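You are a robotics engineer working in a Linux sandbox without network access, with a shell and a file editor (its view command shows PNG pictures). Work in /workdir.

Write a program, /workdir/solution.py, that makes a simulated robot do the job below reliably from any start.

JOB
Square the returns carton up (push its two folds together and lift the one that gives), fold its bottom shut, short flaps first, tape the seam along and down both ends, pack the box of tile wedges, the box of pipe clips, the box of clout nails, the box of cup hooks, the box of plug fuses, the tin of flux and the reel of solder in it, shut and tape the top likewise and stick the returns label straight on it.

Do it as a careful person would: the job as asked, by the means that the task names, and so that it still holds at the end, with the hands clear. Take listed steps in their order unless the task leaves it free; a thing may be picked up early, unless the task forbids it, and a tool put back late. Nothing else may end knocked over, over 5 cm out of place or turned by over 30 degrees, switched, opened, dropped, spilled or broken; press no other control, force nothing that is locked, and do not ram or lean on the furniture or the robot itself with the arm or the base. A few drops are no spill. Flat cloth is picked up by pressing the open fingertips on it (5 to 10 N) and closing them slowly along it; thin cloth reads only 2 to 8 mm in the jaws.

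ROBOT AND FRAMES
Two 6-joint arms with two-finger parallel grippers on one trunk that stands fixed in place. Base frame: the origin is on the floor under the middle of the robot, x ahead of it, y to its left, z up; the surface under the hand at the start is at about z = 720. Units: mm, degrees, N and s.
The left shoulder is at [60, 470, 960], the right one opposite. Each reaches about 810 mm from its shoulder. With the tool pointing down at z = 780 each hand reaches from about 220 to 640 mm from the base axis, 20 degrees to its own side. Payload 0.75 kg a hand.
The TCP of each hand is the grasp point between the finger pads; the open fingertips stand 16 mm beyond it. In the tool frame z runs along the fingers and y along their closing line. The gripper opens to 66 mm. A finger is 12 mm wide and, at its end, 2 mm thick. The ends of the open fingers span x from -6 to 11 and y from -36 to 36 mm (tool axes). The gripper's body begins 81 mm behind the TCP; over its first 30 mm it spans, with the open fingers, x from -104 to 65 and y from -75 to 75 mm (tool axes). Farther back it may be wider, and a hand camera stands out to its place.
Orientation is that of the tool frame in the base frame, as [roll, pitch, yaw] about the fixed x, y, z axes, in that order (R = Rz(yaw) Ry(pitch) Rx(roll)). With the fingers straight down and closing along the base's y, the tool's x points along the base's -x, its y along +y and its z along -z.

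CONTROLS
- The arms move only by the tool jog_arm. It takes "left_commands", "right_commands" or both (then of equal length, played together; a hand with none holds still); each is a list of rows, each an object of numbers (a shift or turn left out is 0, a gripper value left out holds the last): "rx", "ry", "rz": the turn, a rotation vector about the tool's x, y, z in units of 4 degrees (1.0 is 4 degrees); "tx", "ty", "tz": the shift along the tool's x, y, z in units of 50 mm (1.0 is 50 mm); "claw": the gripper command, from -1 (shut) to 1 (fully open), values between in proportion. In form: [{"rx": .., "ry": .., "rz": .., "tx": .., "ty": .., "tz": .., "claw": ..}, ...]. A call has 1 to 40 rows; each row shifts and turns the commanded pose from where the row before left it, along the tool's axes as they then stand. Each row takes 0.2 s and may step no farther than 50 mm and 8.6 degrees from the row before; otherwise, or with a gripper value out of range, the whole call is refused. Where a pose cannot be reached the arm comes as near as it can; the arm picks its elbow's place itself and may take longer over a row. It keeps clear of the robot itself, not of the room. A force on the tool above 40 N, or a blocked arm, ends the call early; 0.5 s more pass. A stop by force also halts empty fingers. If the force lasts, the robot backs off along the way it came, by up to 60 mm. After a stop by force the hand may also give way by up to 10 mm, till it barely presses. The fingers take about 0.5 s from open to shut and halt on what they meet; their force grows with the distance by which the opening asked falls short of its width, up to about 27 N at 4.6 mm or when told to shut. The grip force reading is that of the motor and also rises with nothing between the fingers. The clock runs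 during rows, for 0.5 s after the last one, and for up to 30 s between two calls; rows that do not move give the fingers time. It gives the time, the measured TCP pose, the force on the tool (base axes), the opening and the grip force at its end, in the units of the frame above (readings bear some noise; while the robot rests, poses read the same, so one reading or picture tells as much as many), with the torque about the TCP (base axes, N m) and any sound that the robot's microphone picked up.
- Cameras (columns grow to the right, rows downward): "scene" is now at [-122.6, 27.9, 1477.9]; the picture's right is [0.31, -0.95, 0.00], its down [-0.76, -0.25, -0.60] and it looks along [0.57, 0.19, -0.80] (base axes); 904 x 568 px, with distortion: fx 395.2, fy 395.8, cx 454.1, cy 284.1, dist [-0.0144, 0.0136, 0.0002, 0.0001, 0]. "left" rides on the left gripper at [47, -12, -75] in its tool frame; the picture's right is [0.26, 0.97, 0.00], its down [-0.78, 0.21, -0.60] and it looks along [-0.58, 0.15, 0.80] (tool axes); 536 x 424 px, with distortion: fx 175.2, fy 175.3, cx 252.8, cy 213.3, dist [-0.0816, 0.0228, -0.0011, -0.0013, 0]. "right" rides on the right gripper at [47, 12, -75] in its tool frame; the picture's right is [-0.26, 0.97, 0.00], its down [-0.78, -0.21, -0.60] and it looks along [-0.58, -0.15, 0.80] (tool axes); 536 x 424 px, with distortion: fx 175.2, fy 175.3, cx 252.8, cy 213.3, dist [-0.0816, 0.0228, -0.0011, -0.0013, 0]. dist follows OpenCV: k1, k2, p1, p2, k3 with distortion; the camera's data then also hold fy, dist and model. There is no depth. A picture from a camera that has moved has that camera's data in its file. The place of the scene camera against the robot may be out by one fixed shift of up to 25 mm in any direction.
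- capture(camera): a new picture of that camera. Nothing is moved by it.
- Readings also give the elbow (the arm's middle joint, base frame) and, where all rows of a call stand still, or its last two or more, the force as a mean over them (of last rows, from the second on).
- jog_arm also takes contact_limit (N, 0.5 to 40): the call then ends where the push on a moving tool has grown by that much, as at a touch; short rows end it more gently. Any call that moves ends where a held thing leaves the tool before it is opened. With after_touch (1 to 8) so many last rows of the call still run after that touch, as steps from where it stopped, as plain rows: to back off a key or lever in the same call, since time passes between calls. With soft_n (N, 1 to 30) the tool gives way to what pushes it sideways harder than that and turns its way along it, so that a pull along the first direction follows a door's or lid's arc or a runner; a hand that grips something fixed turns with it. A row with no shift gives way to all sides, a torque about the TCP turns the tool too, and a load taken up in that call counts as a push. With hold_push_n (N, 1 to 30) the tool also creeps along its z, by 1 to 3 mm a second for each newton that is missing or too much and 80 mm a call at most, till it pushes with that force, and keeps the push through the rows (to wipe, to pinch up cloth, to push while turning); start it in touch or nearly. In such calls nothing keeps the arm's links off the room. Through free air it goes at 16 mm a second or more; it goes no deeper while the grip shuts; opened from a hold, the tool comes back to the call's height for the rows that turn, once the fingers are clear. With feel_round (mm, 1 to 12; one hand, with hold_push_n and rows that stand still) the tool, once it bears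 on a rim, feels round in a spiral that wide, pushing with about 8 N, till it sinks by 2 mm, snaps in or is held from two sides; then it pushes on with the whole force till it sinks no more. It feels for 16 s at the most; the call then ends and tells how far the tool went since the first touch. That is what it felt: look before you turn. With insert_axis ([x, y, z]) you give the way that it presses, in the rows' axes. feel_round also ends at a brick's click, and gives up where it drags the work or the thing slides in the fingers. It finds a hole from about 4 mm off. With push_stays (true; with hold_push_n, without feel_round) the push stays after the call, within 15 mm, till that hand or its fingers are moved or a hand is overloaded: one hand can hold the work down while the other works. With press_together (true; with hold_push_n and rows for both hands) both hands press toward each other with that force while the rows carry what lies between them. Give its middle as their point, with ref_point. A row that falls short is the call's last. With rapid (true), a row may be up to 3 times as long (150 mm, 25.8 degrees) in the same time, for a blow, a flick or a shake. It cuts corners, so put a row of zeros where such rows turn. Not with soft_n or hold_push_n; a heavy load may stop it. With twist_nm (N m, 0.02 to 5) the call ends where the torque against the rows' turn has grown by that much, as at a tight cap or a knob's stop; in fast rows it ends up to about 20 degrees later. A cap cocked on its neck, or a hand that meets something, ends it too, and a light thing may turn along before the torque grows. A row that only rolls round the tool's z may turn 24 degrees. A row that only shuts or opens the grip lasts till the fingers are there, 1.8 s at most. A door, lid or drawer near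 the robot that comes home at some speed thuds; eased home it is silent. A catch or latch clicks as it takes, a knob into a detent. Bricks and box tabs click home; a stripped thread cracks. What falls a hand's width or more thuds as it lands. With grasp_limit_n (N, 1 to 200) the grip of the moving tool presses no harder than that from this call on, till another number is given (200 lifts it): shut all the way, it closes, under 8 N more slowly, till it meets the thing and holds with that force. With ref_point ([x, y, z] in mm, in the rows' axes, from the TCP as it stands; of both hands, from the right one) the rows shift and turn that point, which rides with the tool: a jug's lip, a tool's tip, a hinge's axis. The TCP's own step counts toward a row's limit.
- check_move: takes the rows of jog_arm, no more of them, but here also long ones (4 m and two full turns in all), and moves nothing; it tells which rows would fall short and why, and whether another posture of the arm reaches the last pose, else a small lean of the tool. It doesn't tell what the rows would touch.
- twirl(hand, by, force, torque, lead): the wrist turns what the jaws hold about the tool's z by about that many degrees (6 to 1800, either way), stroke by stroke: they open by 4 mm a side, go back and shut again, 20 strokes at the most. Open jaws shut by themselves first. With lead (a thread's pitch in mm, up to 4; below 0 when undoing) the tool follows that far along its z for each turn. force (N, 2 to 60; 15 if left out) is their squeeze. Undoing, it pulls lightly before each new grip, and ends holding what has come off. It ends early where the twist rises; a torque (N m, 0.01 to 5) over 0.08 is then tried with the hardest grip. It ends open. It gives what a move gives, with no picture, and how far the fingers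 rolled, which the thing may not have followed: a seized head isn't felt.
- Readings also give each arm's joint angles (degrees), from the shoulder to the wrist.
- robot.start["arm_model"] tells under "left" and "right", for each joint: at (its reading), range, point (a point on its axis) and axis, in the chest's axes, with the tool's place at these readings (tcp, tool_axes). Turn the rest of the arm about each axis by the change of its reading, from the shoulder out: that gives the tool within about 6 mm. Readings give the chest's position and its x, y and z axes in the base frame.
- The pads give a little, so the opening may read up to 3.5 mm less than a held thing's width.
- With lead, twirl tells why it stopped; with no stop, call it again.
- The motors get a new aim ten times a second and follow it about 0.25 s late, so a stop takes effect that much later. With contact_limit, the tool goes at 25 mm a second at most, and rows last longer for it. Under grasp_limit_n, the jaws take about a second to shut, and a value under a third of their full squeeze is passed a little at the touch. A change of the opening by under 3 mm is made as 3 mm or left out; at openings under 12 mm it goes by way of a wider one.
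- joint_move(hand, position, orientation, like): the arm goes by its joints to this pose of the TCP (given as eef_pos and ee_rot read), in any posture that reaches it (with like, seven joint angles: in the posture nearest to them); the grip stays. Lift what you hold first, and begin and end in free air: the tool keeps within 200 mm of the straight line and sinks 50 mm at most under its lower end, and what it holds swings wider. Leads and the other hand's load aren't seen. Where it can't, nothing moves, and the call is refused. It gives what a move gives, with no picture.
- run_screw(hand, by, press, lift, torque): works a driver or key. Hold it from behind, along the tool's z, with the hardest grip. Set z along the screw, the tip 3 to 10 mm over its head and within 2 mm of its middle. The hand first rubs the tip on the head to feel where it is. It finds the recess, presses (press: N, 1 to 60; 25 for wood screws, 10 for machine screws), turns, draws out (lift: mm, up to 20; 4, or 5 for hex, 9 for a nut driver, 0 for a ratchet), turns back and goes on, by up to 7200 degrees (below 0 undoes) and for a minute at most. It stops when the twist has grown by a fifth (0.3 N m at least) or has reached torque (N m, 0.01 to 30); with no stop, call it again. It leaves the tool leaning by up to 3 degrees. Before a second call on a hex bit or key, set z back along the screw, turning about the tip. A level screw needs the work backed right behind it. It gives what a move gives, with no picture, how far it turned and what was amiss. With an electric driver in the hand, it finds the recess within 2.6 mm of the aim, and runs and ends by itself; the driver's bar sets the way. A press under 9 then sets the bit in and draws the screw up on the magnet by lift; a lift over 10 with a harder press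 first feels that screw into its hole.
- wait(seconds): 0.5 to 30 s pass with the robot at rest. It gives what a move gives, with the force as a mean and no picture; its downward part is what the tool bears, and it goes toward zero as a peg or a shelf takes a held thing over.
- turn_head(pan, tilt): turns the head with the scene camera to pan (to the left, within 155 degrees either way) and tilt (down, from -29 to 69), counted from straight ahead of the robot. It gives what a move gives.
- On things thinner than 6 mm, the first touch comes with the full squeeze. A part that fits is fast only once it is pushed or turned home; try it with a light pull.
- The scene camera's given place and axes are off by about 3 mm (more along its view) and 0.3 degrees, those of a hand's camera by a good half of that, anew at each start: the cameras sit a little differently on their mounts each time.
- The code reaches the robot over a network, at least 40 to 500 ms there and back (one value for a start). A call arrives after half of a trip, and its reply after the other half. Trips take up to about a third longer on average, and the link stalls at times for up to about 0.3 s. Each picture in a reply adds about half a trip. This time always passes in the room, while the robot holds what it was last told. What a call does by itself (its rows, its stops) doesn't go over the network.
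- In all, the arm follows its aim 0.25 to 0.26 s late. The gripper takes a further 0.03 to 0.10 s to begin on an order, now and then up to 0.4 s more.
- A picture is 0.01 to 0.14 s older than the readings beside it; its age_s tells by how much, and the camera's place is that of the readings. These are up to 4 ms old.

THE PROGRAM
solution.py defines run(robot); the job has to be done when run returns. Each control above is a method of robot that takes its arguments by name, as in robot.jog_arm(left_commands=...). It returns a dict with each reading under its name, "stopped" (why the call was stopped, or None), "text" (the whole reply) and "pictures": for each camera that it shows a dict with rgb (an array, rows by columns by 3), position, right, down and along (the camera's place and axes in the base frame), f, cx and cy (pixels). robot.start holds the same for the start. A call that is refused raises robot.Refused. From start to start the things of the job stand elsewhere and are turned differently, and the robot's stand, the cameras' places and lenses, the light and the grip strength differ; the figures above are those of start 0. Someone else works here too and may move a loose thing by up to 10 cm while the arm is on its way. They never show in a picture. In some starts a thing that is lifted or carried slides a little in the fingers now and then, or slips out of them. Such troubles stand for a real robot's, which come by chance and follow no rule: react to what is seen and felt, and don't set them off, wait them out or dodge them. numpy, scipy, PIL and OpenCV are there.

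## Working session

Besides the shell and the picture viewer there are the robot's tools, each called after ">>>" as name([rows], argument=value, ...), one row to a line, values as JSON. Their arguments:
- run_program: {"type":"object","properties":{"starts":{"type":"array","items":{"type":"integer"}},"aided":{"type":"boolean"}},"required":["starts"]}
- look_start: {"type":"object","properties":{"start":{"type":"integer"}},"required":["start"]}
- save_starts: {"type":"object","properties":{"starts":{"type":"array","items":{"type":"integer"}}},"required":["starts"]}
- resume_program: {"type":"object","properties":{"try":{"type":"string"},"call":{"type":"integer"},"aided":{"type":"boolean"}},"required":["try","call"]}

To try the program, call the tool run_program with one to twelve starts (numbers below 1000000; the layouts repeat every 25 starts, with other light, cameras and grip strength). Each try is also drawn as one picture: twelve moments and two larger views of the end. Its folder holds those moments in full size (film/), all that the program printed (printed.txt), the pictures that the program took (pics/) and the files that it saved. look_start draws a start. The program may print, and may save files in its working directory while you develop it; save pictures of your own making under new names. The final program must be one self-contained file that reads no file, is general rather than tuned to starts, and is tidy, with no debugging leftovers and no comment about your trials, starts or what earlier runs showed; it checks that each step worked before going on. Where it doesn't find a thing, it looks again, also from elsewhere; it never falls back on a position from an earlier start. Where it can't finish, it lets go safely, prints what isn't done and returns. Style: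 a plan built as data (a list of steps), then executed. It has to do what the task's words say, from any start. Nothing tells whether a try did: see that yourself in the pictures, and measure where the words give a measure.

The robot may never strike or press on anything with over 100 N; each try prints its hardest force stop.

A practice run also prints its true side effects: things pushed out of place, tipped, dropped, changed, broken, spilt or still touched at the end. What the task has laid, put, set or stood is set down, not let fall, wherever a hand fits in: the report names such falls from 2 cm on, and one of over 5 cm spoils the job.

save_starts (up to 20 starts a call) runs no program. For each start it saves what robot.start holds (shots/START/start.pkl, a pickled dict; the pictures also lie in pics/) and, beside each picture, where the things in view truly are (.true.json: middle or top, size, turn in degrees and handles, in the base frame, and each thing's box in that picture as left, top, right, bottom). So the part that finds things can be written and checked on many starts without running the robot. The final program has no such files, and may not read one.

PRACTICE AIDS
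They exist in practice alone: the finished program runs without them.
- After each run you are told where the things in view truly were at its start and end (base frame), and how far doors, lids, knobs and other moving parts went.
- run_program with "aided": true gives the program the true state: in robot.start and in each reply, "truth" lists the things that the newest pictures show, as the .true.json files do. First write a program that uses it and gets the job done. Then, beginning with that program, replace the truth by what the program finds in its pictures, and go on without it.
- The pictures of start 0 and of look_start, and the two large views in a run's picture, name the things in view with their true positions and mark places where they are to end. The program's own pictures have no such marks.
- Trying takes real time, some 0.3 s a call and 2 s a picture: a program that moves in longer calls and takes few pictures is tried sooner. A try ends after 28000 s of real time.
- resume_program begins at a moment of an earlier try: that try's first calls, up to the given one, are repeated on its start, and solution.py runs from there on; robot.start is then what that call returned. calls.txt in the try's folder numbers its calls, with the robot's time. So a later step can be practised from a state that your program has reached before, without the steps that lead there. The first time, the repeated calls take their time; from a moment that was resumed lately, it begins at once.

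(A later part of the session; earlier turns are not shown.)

```bash
cd /workdir; ls; ls src w; cat src/e14.py; cat w/b.sh
```

```text
pics
runs
shots
solution.py
src
start0
w
src:
a_geom.py
b_motion.py
c_sight.py
dev.py
e1.py
e10.py
e11.py
e12.py
e13.py
e14.py
e2.py
e3.py
e4.py
e5.py
e6.py
e7.py
e8.py
e9.py
kin.py
mot0.py

w:
all0.jpg
all18.jpg
all9.jpg
b.sh
ba.py
boxfit.py
caltest.py
cm.py
dry
dry.py
dry2.py
feat.py
jfit.py
kp.py
lay.py
lg.sh
lib.py
m.jpg
m.png
mont.py
trail.py
vis.py
z.py
def carton(b):
    t=b.T['returns carton']; return Pose(vec(*t['centre'][:2],TABLE),rot_z(t['yaw']+90))
def stop(K,th,F=0,gap=0,up=0,pitch=0):
    c,s=cos_sin(th); d=np.interp(th,(30,65,92),(-3,6,28)); tilt=np.interp(th,(60,92),(26,45))
    p=vec(0,120-max(d,0)*c+2+4*s*(th>30)+gap,4+d*s+up) if th>30 else vec(0,122+gap,1+up)
    return Way(tips_at(K@p,K.R@rot_x(-tilt)@rot_y(-pitch)@DOWN),SHUT,K.R@vec(0,-F,-2*(th<30 and F>0)))
def vee(K,th,Fy=0,Fz=0,gap=0,up=0,pitch=0,tau=20):
    c,s=cos_sin(th); top=11+170*s; lap=min(66*cos_sin(tau)[1],top-1)
    y=-120-170*c-3.5*s+lap*min(c/s,cos_sin(tau+5)[1]/cos_sin(tau+5)[0])*min(1,th/9)**2
    R=K.R@rot_x(tau)@rot_y(-pitch)@DOWN
    return Way(tips_at(K@(0,y-gap,top-lap+up)+33*R[:,1],R),OPEN,K.R@vec(0,Fy,-Fz))

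def parts(b):
    for n,t in b.T.items():
        if t['seen']==b.n and 'flap' in n: b.say('     ',n[15:],I_(t['pivot']),t['axis'],t['now'])

def standing(b):
    T={n[15:]:t for n,t in b.T.items() if t['seen']==b.n and 'bottom flap' in n}
    for n,d in(('front',87),('back',-87),('left',122),('right',-122)):
        t=T.get(n+' bottom flap')
        if t:
            a=vec(*t['axis'])*b.up; inward=np.cross(Z,a)*-1; c=vec(*t['pivot'])+inward*abs(d)
            yaw=heading(a)+(90 if abs(d)>100 else 0); return Pose(vec(c[0],c[1],TABLE),rot_z(wrap(yaw,180)))
def push(C,side,end,al,r=40,gap=0,F=0,lean=17,off=20,half=122,H=184):
    c,s=cos_sin(al); n=vec(end*c,0,s); p=vec(end*(half-r*s),-SIGN[side]*off,H+r*c)+n*(4+gap)
    z=rot_x(-SIGN[side]*lean)@rot_y(end*8)@-Z
    return Way(tips_at(C@p,C.R@frame(z,x=SIGN[side]*Y)),SHUT,C.R@(-n*F))
def experiment(b):
    b.up=1
    R=frame(-Z,x=-X)@rot_y(0)
    R=rot_y(-3.4)@rot_z(-90)@frame(-Z,x=-Y)
    b.move(step=15,right=tips_at((400,-167,1020),R)); b.see(); parts(b)
    b.move(step=8,right=Way(tips_at((400,-167,964),R),None,vec(0,0,-2))); b.see(); parts(b)
    b.grip(right=30); b.move(right=tips_at((400,-167,1050),R)); b.see(); parts(b)
    C=Pose(vec(400,-80,TABLE),np.eye(3))
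    try: C=standing(b) or C
    except Exception as e: b.say(e)
    b.say(C.p,heading(C.R[:,0]))
    P=lambda al,**k:dict(left=[push(C,'left',-1,a,**k) for a in al],right=[push(C,'right',1,a,**k) for a in al])
    b.move(right=tips_at((420,-250,1080),R))
    for h,e in(('left',-1),('right',1)): b.jump(h,push(C,h,e,0,gap=35).pose.shifted(110*Z))
    b.move(**P([0],gap=35)); b.move(step=8,**P([0],gap=16)); b.see()
    for al in((0,15,30),(45,60),(75,90)): b.move(step=6,**P(al,F=3)); b.see()
    b.move(step=8,**P((75,60,45,30,15,0))); b.move(**P([0],gap=30)); b.see()
#!/bin/bash
# b.sh EXP [RUN CALL] : build a dev solution.py
cd /workdir
python3 - "$@" <<'P'
import sys,pickle,base64,glob
res=''
if len(sys.argv)>2:
    d=sorted(glob.glob(f'runs/{int(sys.argv[2]):03d}_*'))[-1]; f=open(d+'/rec.pk','rb'); st=None
    while True:
        try: r=pickle.load(f)
        except EOFError: break
        if r['n']<=int(sys.argv[3]): st=r
    assert st['n']==int(sys.argv[3]),st['n']
    res=base64.b64encode(pickle.dumps(st)).decode()
open('solution.py','w').write(''.join(open(f).read() for f in sorted(glob.glob('src/[a-z]_*.py')))+f'\nRESUME={res!r}\n'+open('src/dev.py').read()+open(f'src/{sys.argv[1]}.py').read())
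P
python3 w/dry2.py
```

```bash
cd /workdir; cat src/a_geom.py src/b_motion.py src/dev.py
```

```text
import itertools
import math
from collections import namedtuple

import cv2
import numpy as np
from scipy import ndimage, optimize, sparse

# ---------------------------------------------------------------- geometry

X, Y, Z = np.eye(3)
TABLE = 720.0


class Trouble(Exception):
    """A step did not work out."""


class OutOfReach(Trouble):
    """An arm cannot follow a path."""


def vec(*a):
    return np.array(a, float)


def norm(v):
    return float(np.linalg.norm(v))


def unit(v):
    return np.asarray(v, float) / np.linalg.norm(v)


def cos_sin(deg):
    return math.cos(math.radians(deg)), math.sin(math.radians(deg))


def wrap(deg, period=360):
    return (deg + period / 2) % period - period / 2


def rot_x(deg):
    c, s = cos_sin(deg)
    return np.array([[1, 0, 0], [0, c, -s], [0, s, c]])


def rot_y(deg):
    c, s = cos_sin(deg)
    return np.array([[c, 0, s], [0, 1, 0], [-s, 0, c]])


def rot_z(deg):
    c, s = cos_sin(deg)
    return np.array([[c, -s, 0], [s, c, 0], [0, 0, 1]])


def from_rotvec(deg):
    return cv2.Rodrigues(np.radians(np.asarray(deg, float)))[0]


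def to_rotvec(R):
    v = vec(R[2, 1] - R[1, 2], R[0, 2] - R[2, 0], R[1, 0] - R[0, 1]) / 2
    s, c = norm(v), (np.trace(R) - 1) / 2
    if s < 1e-4:
        return np.degrees(v if c > 0 else cv2.Rodrigues(R)[0].ravel())
    return v * math.degrees(math.atan2(s, c)) / s


def from_euler(e):
    return rot_z(e[2]) @ rot_y(e[1]) @ rot_x(e[0])


def to_euler(R):
    yaw = math.degrees(math.atan2(R[1, 0], R[0, 0]))
    B = rot_z(-yaw) @ R
    return [math.degrees(math.atan2(-B[1, 2], B[1, 1])), math.degrees(math.atan2(-B[2, 0], B[0, 0])), yaw]


def heading(v):
    return math.degrees(math.atan2(v[1], v[0]))


def frame(z, x=None, y=None):
    """Axes with the given z, and x or y as near to the given direction as can be."""
    z = unit(z)
    if y is None:
        y = np.cross(z, x)
    x = unit(np.cross(y, z))
    return np.column_stack([x, np.cross(z, x), z])


class Pose(namedtuple('Pose', 'p R')):
    """A place and its axes. pose @ pose chains them, pose @ points maps points."""

    def __matmul__(self, other):
        if isinstance(other, Pose):
            return Pose(self.p + self.R @ other.p, self.R @ other.R)
        return self.p + np.asarray(other, float) @ self.R.T

    def inverse(self):
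        return Pose(-self.R.T @ self.p, self.R.T)

    def local(self, points):
        return (np.asarray(points, float) - self.p) @ self.R

    def shifted(self, d):
        return Pose(self.p + d, self.R)

    def ahead(self, mm):
        return Pose(self.p + mm * self.R[:, 2], self.R)

    def toward(self, other, f):
        return Pose(self.p + f * (other.p - self.p), self.R @ from_rotvec(f * to_rotvec(self.R.T @ other.R)))

    def angle_to(self, other):
        return norm(to_rotvec(self.R.T @ other.R))


DOWN = frame(-Z, y=Y)
TIP = 16.0


def tips_at(point, R):
    """The tool pose that puts the middle of the fingertips at a point."""
    return Pose(vec(*point) - TIP * R[:, 2], R)


# ---------------------------------------------------------------- kinematics

SIDES = ('left', 'right')
SIGN = {'left': 1, 'right': -1}
SHOULDER = {side: vec(60, 470 * SIGN[side], 960) for side in SIDES}
UPPER, UPPER_BEND, FORE, HAND = math.hypot(300, 60), math.degrees(math.atan2(60, 300)), 300.0, 199.7
LIMITS = np.array([[-175, 175], [-104, 70], [2, 178], [-175, 175], [-105, 126], [-175, 175]], float)
Links = namedtuple('Links', 'tool elbow wrist axes')


def links(side, q):
    s = -SIGN[side]
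    waist = rot_z(s * q[0])
    elbow = SHOULDER[side] + waist @ rot_y(q[1] + UPPER_BEND)[:, 2] * UPPER
    fore = waist @ rot_y(q[1] + q[2])
    wrist = elbow + fore[:, 2] * FORE
    rolled = fore @ rot_z(s * q[3])
    R = rolled @ rot_y(q[4]) @ rot_z(s * q[5])
    axes = np.array([s * Z, waist[:, 1], waist[:, 1], s * fore[:, 2], rolled[:, 1], s * R[:, 2]])
    return Links(Pose(wrist + R[:, 2] * HAND, R), elbow, wrist, axes)


def jacobian(side, q):
    """Shift (mm) and turn (rad) of the tool per radian of each joint."""
    k = links(side, q)
    origins = np.array([SHOULDER[side], SHOULDER[side], k.elbow, k.wrist, k.wrist, k.wrist])
    return np.vstack([np.cross(k.axes, k.tool.p - origins).T, k.axes.T])


def postures(side, pose):
    """Joint angles for a pose with the elbow up: none, or one set for each way of bending the wrist."""
    s = -SIGN[side]
    w = pose.p - pose.R[:, 2] * HAND - SHOULDER[side]
    d = norm(w)
    if not 60 < d < UPPER + FORE - 0.5:
        return []
    yaw, lean = heading(w), math.degrees(math.atan2(math.hypot(w[0], w[1]), w[2]))
    a = math.degrees(math.acos((UPPER ** 2 + d * d - FORE ** 2) / (2 * UPPER * d)))
    b = math.degrees(math.acos((FORE ** 2 + d * d - UPPER ** 2) / (2 * FORE * d)))
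    W = (rot_z(yaw) @ rot_y(lean + b)).T @ pose.R
    bend = math.degrees(math.acos(max(-1, min(1, W[2, 2]))))
    shoulder = lean - a - UPPER_BEND
    return [vec(s * yaw, shoulder, lean + b - shoulder, s * heading(f * W[:2, 2]), f * bend,
                s * heading((-f * W[2, 0], f * W[2, 1]))) for f in (1, -1)]


def margin(q):
    return float(np.min(np.minimum(q - LIMITS[:, 0], LIMITS[:, 1] - q)))


# ---------------------------------------------------------------- moving the arms

STIFFNESS = vec(75, 265, 227, 80, 150, 12)
SAG = vec(0, 0.17, 0.09, 0.8, 0.4, 0)
FRICTION = vec(0.16, 0.2, 0.06, 0.25, 0.2, 0.22)
LOAD_FRICTION = vec(0, 0.09, 0.11, 0, 0, 0)
OPEN, SHUT = 66.0, 0.0
Way = namedtuple('Way', 'pose opening push', defaults=(None, (0, 0, 0)))


def gravity_torques(side, q):
    k = links(side, q)
    fore = unit(k.wrist - k.elbow)
    masses = [(0.8, (SHOULDER[side] + k.elbow) / 2, 2), (0.45, k.elbow + 120 * fore, 3),
              (0.35, k.wrist - 40 * fore, 4), (0.8, k.wrist + 85 * k.tool.R[:, 2], 6)]
    origins = [SHOULDER[side], SHOULDER[side], k.elbow, k.wrist, k.wrist, k.wrist]
    out = np.zeros(6)
    for mass, at, joints in masses:
        for i in range(joints):
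            arm, axis = at - origins[i], k.axes[i]
            out[i] += 9.81e-3 * mass * (arm[0] * axis[1] - arm[1] * axis[0])
    return out


class Arm:
    """One arm: turns true tool poses into commands and readings into true poses."""

    def __init__(self, side):
        self.side = side
        self.zero, self.base, self.mount = np.zeros(6), np.zeros(3), np.zeros(6)
        self.sent = self.aim = self.q = None
        self.drag, self.push, self.opening = np.zeros(6), np.zeros(3), OPEN

    def read(self, reply):
        side = self.side
        self.q = np.delete(reply[side + '_joint angles'], 2)
        self.raw = Pose(vec(*reply[side + '_eef_pos']), from_euler(reply[side + '_ee_rot']))
        self.force = vec(*reply[side + '_contact_force'])
        self.width = reply[side + '_gripper_width']

    def restart(self):
        """Takes the measured pose for the commanded one, as the robot does after a stop."""
        self.sent, self.aim = self.raw, self.q
        self.drag, self.push = np.zeros(6), np.zeros(3)

    def true_pose(self, q):
        return links(self.side, q + self.zero).tool.shifted(self.base)

    @property
    def pose(self):
        return self.true_pose(self.q)

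    @property
    def goal(self):
        return self.true_pose(self.aim)

    def options(self, pose):
        return [q - self.zero for q in postures(self.side, pose.shifted(-self.base))]

    def solve(self, pose, near):
        q = min(self.options(pose), key=lambda a: np.abs(a - near).sum(), default=None)
        if q is None or margin(q) < 1:
            raise OutOfReach(f'the {self.side} hand cannot reach {pose.p.round()}')
        return q

    def command(self, q, drag, push):
        """Joint aims that make the soft joints stand at q while the tool pushes with a force."""
        weight = gravity_torques(self.side, q)
        give = np.degrees(jacobian(self.side, q)[:3].T @ push / 1000 / STIFFNESS)
        aim = q - SAG * weight + drag * (FRICTION + LOAD_FRICTION * np.abs(weight)) + give
        aim[2] = max(aim[2], UPPER_BEND + 6)
        return np.clip(aim, LIMITS[:, 0] + 0.5, LIMITS[:, 1] - 0.5)


class Rig:
    """The robot with both arms."""

    def __init__(self, robot):
        self.robot = robot
        self.arms = {side: Arm(side) for side in SIDES}
        self.left, self.right = self.arms['left'], self.arms['right']
        self.head_shift, self.head_mount = np.zeros(3), np.zeros(6)
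        for arm in self.arms.values():
            arm.read(robot.start)
            arm.restart()

    def call(self, control, **arguments):
        reply = getattr(self.robot, control)(**arguments)
        if 'left_eef_pos' in reply:
            for arm in self.arms.values():
                arm.read(reply)
        return reply

    def jump(self, side, pose, near=None):
        """Goes by the joints, in free air, to the posture nearest to the given one."""
        arm = self.arms[side]
        near = arm.aim if near is None else near
        q = min((q for q in arm.options(pose) if margin(q) > 2), key=lambda a: np.abs(a - near).sum(), default=None)
        if q is None:
            raise OutOfReach(f'the {side} hand cannot reach {pose.p.round()}')
        drag = np.clip(arm.drag + (q - arm.aim) / 0.4, -1, 1)
        aim = arm.command(q, drag, np.zeros(3))
        sent = links(side, aim).tool
        self.call('joint_move', hand=side, position=sent.p.tolist(), orientation=to_euler(sent.R),
                  like=np.insert(aim, 2, 0).tolist())
        arm.sent, arm.aim, arm.drag, arm.push = sent, q, drag, np.zeros(3)

    def trace(self, ways, step, turn):
        """Cuts the hands' ways, which they pass together, into rows of (joints, opening, push)."""
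        rows = {side: [] for side in ways}
        last = {side: Way(self.arms[side].goal, None, self.arms[side].push) for side in ways}
        joints = {side: self.arms[side].aim for side in ways}
        for i in range(max(map(len, ways.values()))):
            target = {side: way[min(i, len(way) - 1)] for side, way in ways.items()}
            target = {side: w if isinstance(w, Way) else Way(w) for side, w in target.items()}
            count = max(max(norm(w.pose.p - last[side].pose.p) / step, w.pose.angle_to(last[side].pose) / turn,
                            norm(vec(*w.push) - last[side].push) / 5, 1) for side, w in target.items())
            done, stride = 0.0, 1 / math.ceil(count - 1e-6)
            while done < 1 - 1e-9:
                f = min(1, done + stride)
                while True:
                    new = {side: self.arms[side].solve(last[side].pose.toward(w.pose, f), joints[side])
                           for side, w in target.items()}
                    if max(np.abs(new[side] - joints[side]).max() for side in ways) < 14:
                        break
                    f = (done + f) / 2
                    if f - done < stride / 200:
                        raise OutOfReach('a wrist would have to flip')
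                done, joints = f, new
                for side, w in target.items():
                    push = (1 - f) * vec(*last[side].push) + f * vec(*w.push)
                    rows[side].append((joints[side], w.opening, push))
            last = target
        return rows

    def move(self, step=30, turn=6, **ways):
        """Takes one or both hands through poses or Ways, at most step mm and turn degrees in a row."""
        ways = {side: way if isinstance(way, list) else [way] for side, way in ways.items()}
        rows = self.trace(ways, step, turn)
        for start in range(0, len(next(iter(rows.values()))), 40):
            commands = {side + '_commands': [self.row(self.arms[side], *r) for r in rows[side][start:start + 40]]
                        for side in rows}
            reply = self.call('jog_arm', **commands)
            short = [key for key in reply if 'out of reach' in key]
            if reply['stopped'] or short:
                for side in rows:
                    self.arms[side].restart()
                raise Trouble(reply['stopped'] or short[0])

    @staticmethod
    def row(arm, q, opening, push):
        arm.drag = np.clip(arm.drag + (q - arm.aim) / 0.4, -1, 1)
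        arm.aim, arm.push = q, push
        delta = arm.sent.inverse() @ links(arm.side, arm.command(q, arm.drag, push)).tool
        turn = to_rotvec(delta.R)
        shift, turn = delta.p * min(1, 49 / (norm(delta.p) + 1e-9)), turn * min(1, 8.5 / (norm(turn) + 1e-9))
        arm.sent = arm.sent @ Pose(shift, from_rotvec(turn))
        row = dict(zip(('tx', 'ty', 'tz', 'rx', 'ry', 'rz'), [*(shift / 50).tolist(), *(turn / 4).tolist()]))
        if opening is not None:
            arm.opening = opening
            row['claw'] = float(2 * opening / OPEN - 1)
        return row

    def grip(self, **openings):
        """Sets the jaws' openings while the hands stay as they are."""
        self.call('jog_arm', **{side + '_commands': [{'claw': float(2 * opening / OPEN - 1)}]
                                for side, opening in openings.items()})
        for side, opening in openings.items():
            self.arms[side].opening = opening


# ======== DEV ONLY
import pickle,base64,time,traceback
CALS={7:[[.78,.05,-.24,-2.77,2.01,-2.96],[1.6,0,-.3],[.26,.75,-1.16,.22,.24,.2],[1.06,.15,.33,-3.31,.6,2.2],[3.8,3.3,1.3],[2.19,1.86,.54,-.06,.04,.02],[-9.5,-1,-11.8],[1.07,2.17,1.06,-.17,-.17,.11]]}
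def setcal(s,c): s.left.zero,s.left.base,s.left.mount,s.right.zero,s.right.base,s.right.mount,s.head_shift,s.head_mount=[np.array(x,float) for x in c]
def getcal(s): return [s.left.zero,s.left.base,s.left.mount,s.right.zero,s.right.base,s.right.mount,s.head_shift,s.head_mount]
I_=lambda v:','.join('%d'%round(x) for x in v)
class Dev(Rig):
    def __init__(s,robot,cal=CALS[7]):
        s.n=0; s.log=open('log.txt','w'); s.T={}; s.last=robot.start; s.tag=''
        st=pickle.loads(base64.b64decode(RESUME)) if RESUME else None
        if st:
            s.robot=robot; s.n=st['n']; s.arms={h:Arm(h) for h in SIDES}; s.left,s.right=s.arms['left'],s.arms['right']; s.T=st['T']; s.last=st['last']
            for h in SIDES: s.arms[h].__dict__.update({k:(Pose(*v[1]) if isinstance(v,list) and v[0]=='P' else v) for k,v in st['arms'][h].items()})
            setcal(s,st['cal'])
        else:
            Rig.__init__(s,robot)
            if cal: setcal(s,cal)
    def say(s,*a): print(*a,file=s.log,flush=True)
    def save(s):
        arms={h:{k:(['P',tuple(v)] if isinstance(v,Pose) else v) for k,v in a.__dict__.items()} for h,a in s.arms.items()}
        with open('rec.pk','ab') as f: pickle.dump(dict(n=s.n,cal=getcal(s),arms=arms,T=s.T,tag=s.tag,last={k:v for k,v in s.last.items() if k not in('pictures','truth','arm_model')}),f)
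    def call(s,control,**k):
        s.n+=1; r=Rig.call(s,control,**k)
        if 'left_eef_pos' in r: s.last=r
        if control=='capture':
            for t in r.get('truth') or []: s.T[t['name']]=dict(t,seen=s.n)
            c=k['camera']; pickle.dump(dict(cal=getcal(s),pic=r['pictures'][c],truth=r.get('truth'),read={k:v for k,v in s.last.items() if k not in('pictures','truth','arm_model')}),open(f'c{s.n:03d}_{c}.pkl','wb'))
        if control not in('jog_arm','joint_move'): s.save()
        return r
    def show(s,hs):
        s.save(); snd=[l for l in s.last['text'].split('\n') if 'sound' in l or 'heard' in l]
        s.say(s.n,s.tag,*[f"{h[0].upper()} {I_(a.pose.p)} e {I_(a.pose.p-a.goal.p)} r{a.pose.angle_to(a.goal):.0f} F {I_(a.force)} w{a.width:.0f}" for h in hs for a in [s.arms[h]]],*snd); s.tag=''
    def move(s,step=30,turn=6,**ways):
        try: Rig.move(s,step,turn,**ways)
        except Trouble as e: s.say('   TROUBLE',str(e)[:150]); s.show(list(ways)); raise
        s.show(list(ways))
    def jump(s,side,pose,near=None): Rig.jump(s,side,pose,near); s.tag='jump'; s.show([side])
    def grip(s,**k): Rig.grip(s,**k); s.tag='grip'; s.show(list(k))
    def see(s,c='scene',say=True):
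        s.call('capture',camera=c); o=[]
        for n,t in s.T.items():
            if t['seen']!=s.n: continue
            if n=='returns carton': o.append(f"C {I_(t['centre'])} y{t['yaw']:.0f} t{t['tilt']}")
            elif 'now' in t: o.append(''.join(w[0] for w in n.split()[2:])+f"={t['now']:.0f}")
            elif 'gun' in n and t['tilt']: o.append(f"gun {I_(t['centre'])} t{t['tilt']} h{I_(t['handles'][0])}")
            elif 'tape' in n and 'gun' not in n: o.append(str(t))
        s.say(f'   [{s.n}{c[0]}]',*(sorted(o) if say else []))
def run(robot):
    b=Dev(robot)
    try: experiment(b)
    except Exception: b.say(traceback.format_exc()[-500:]); b.see()
```

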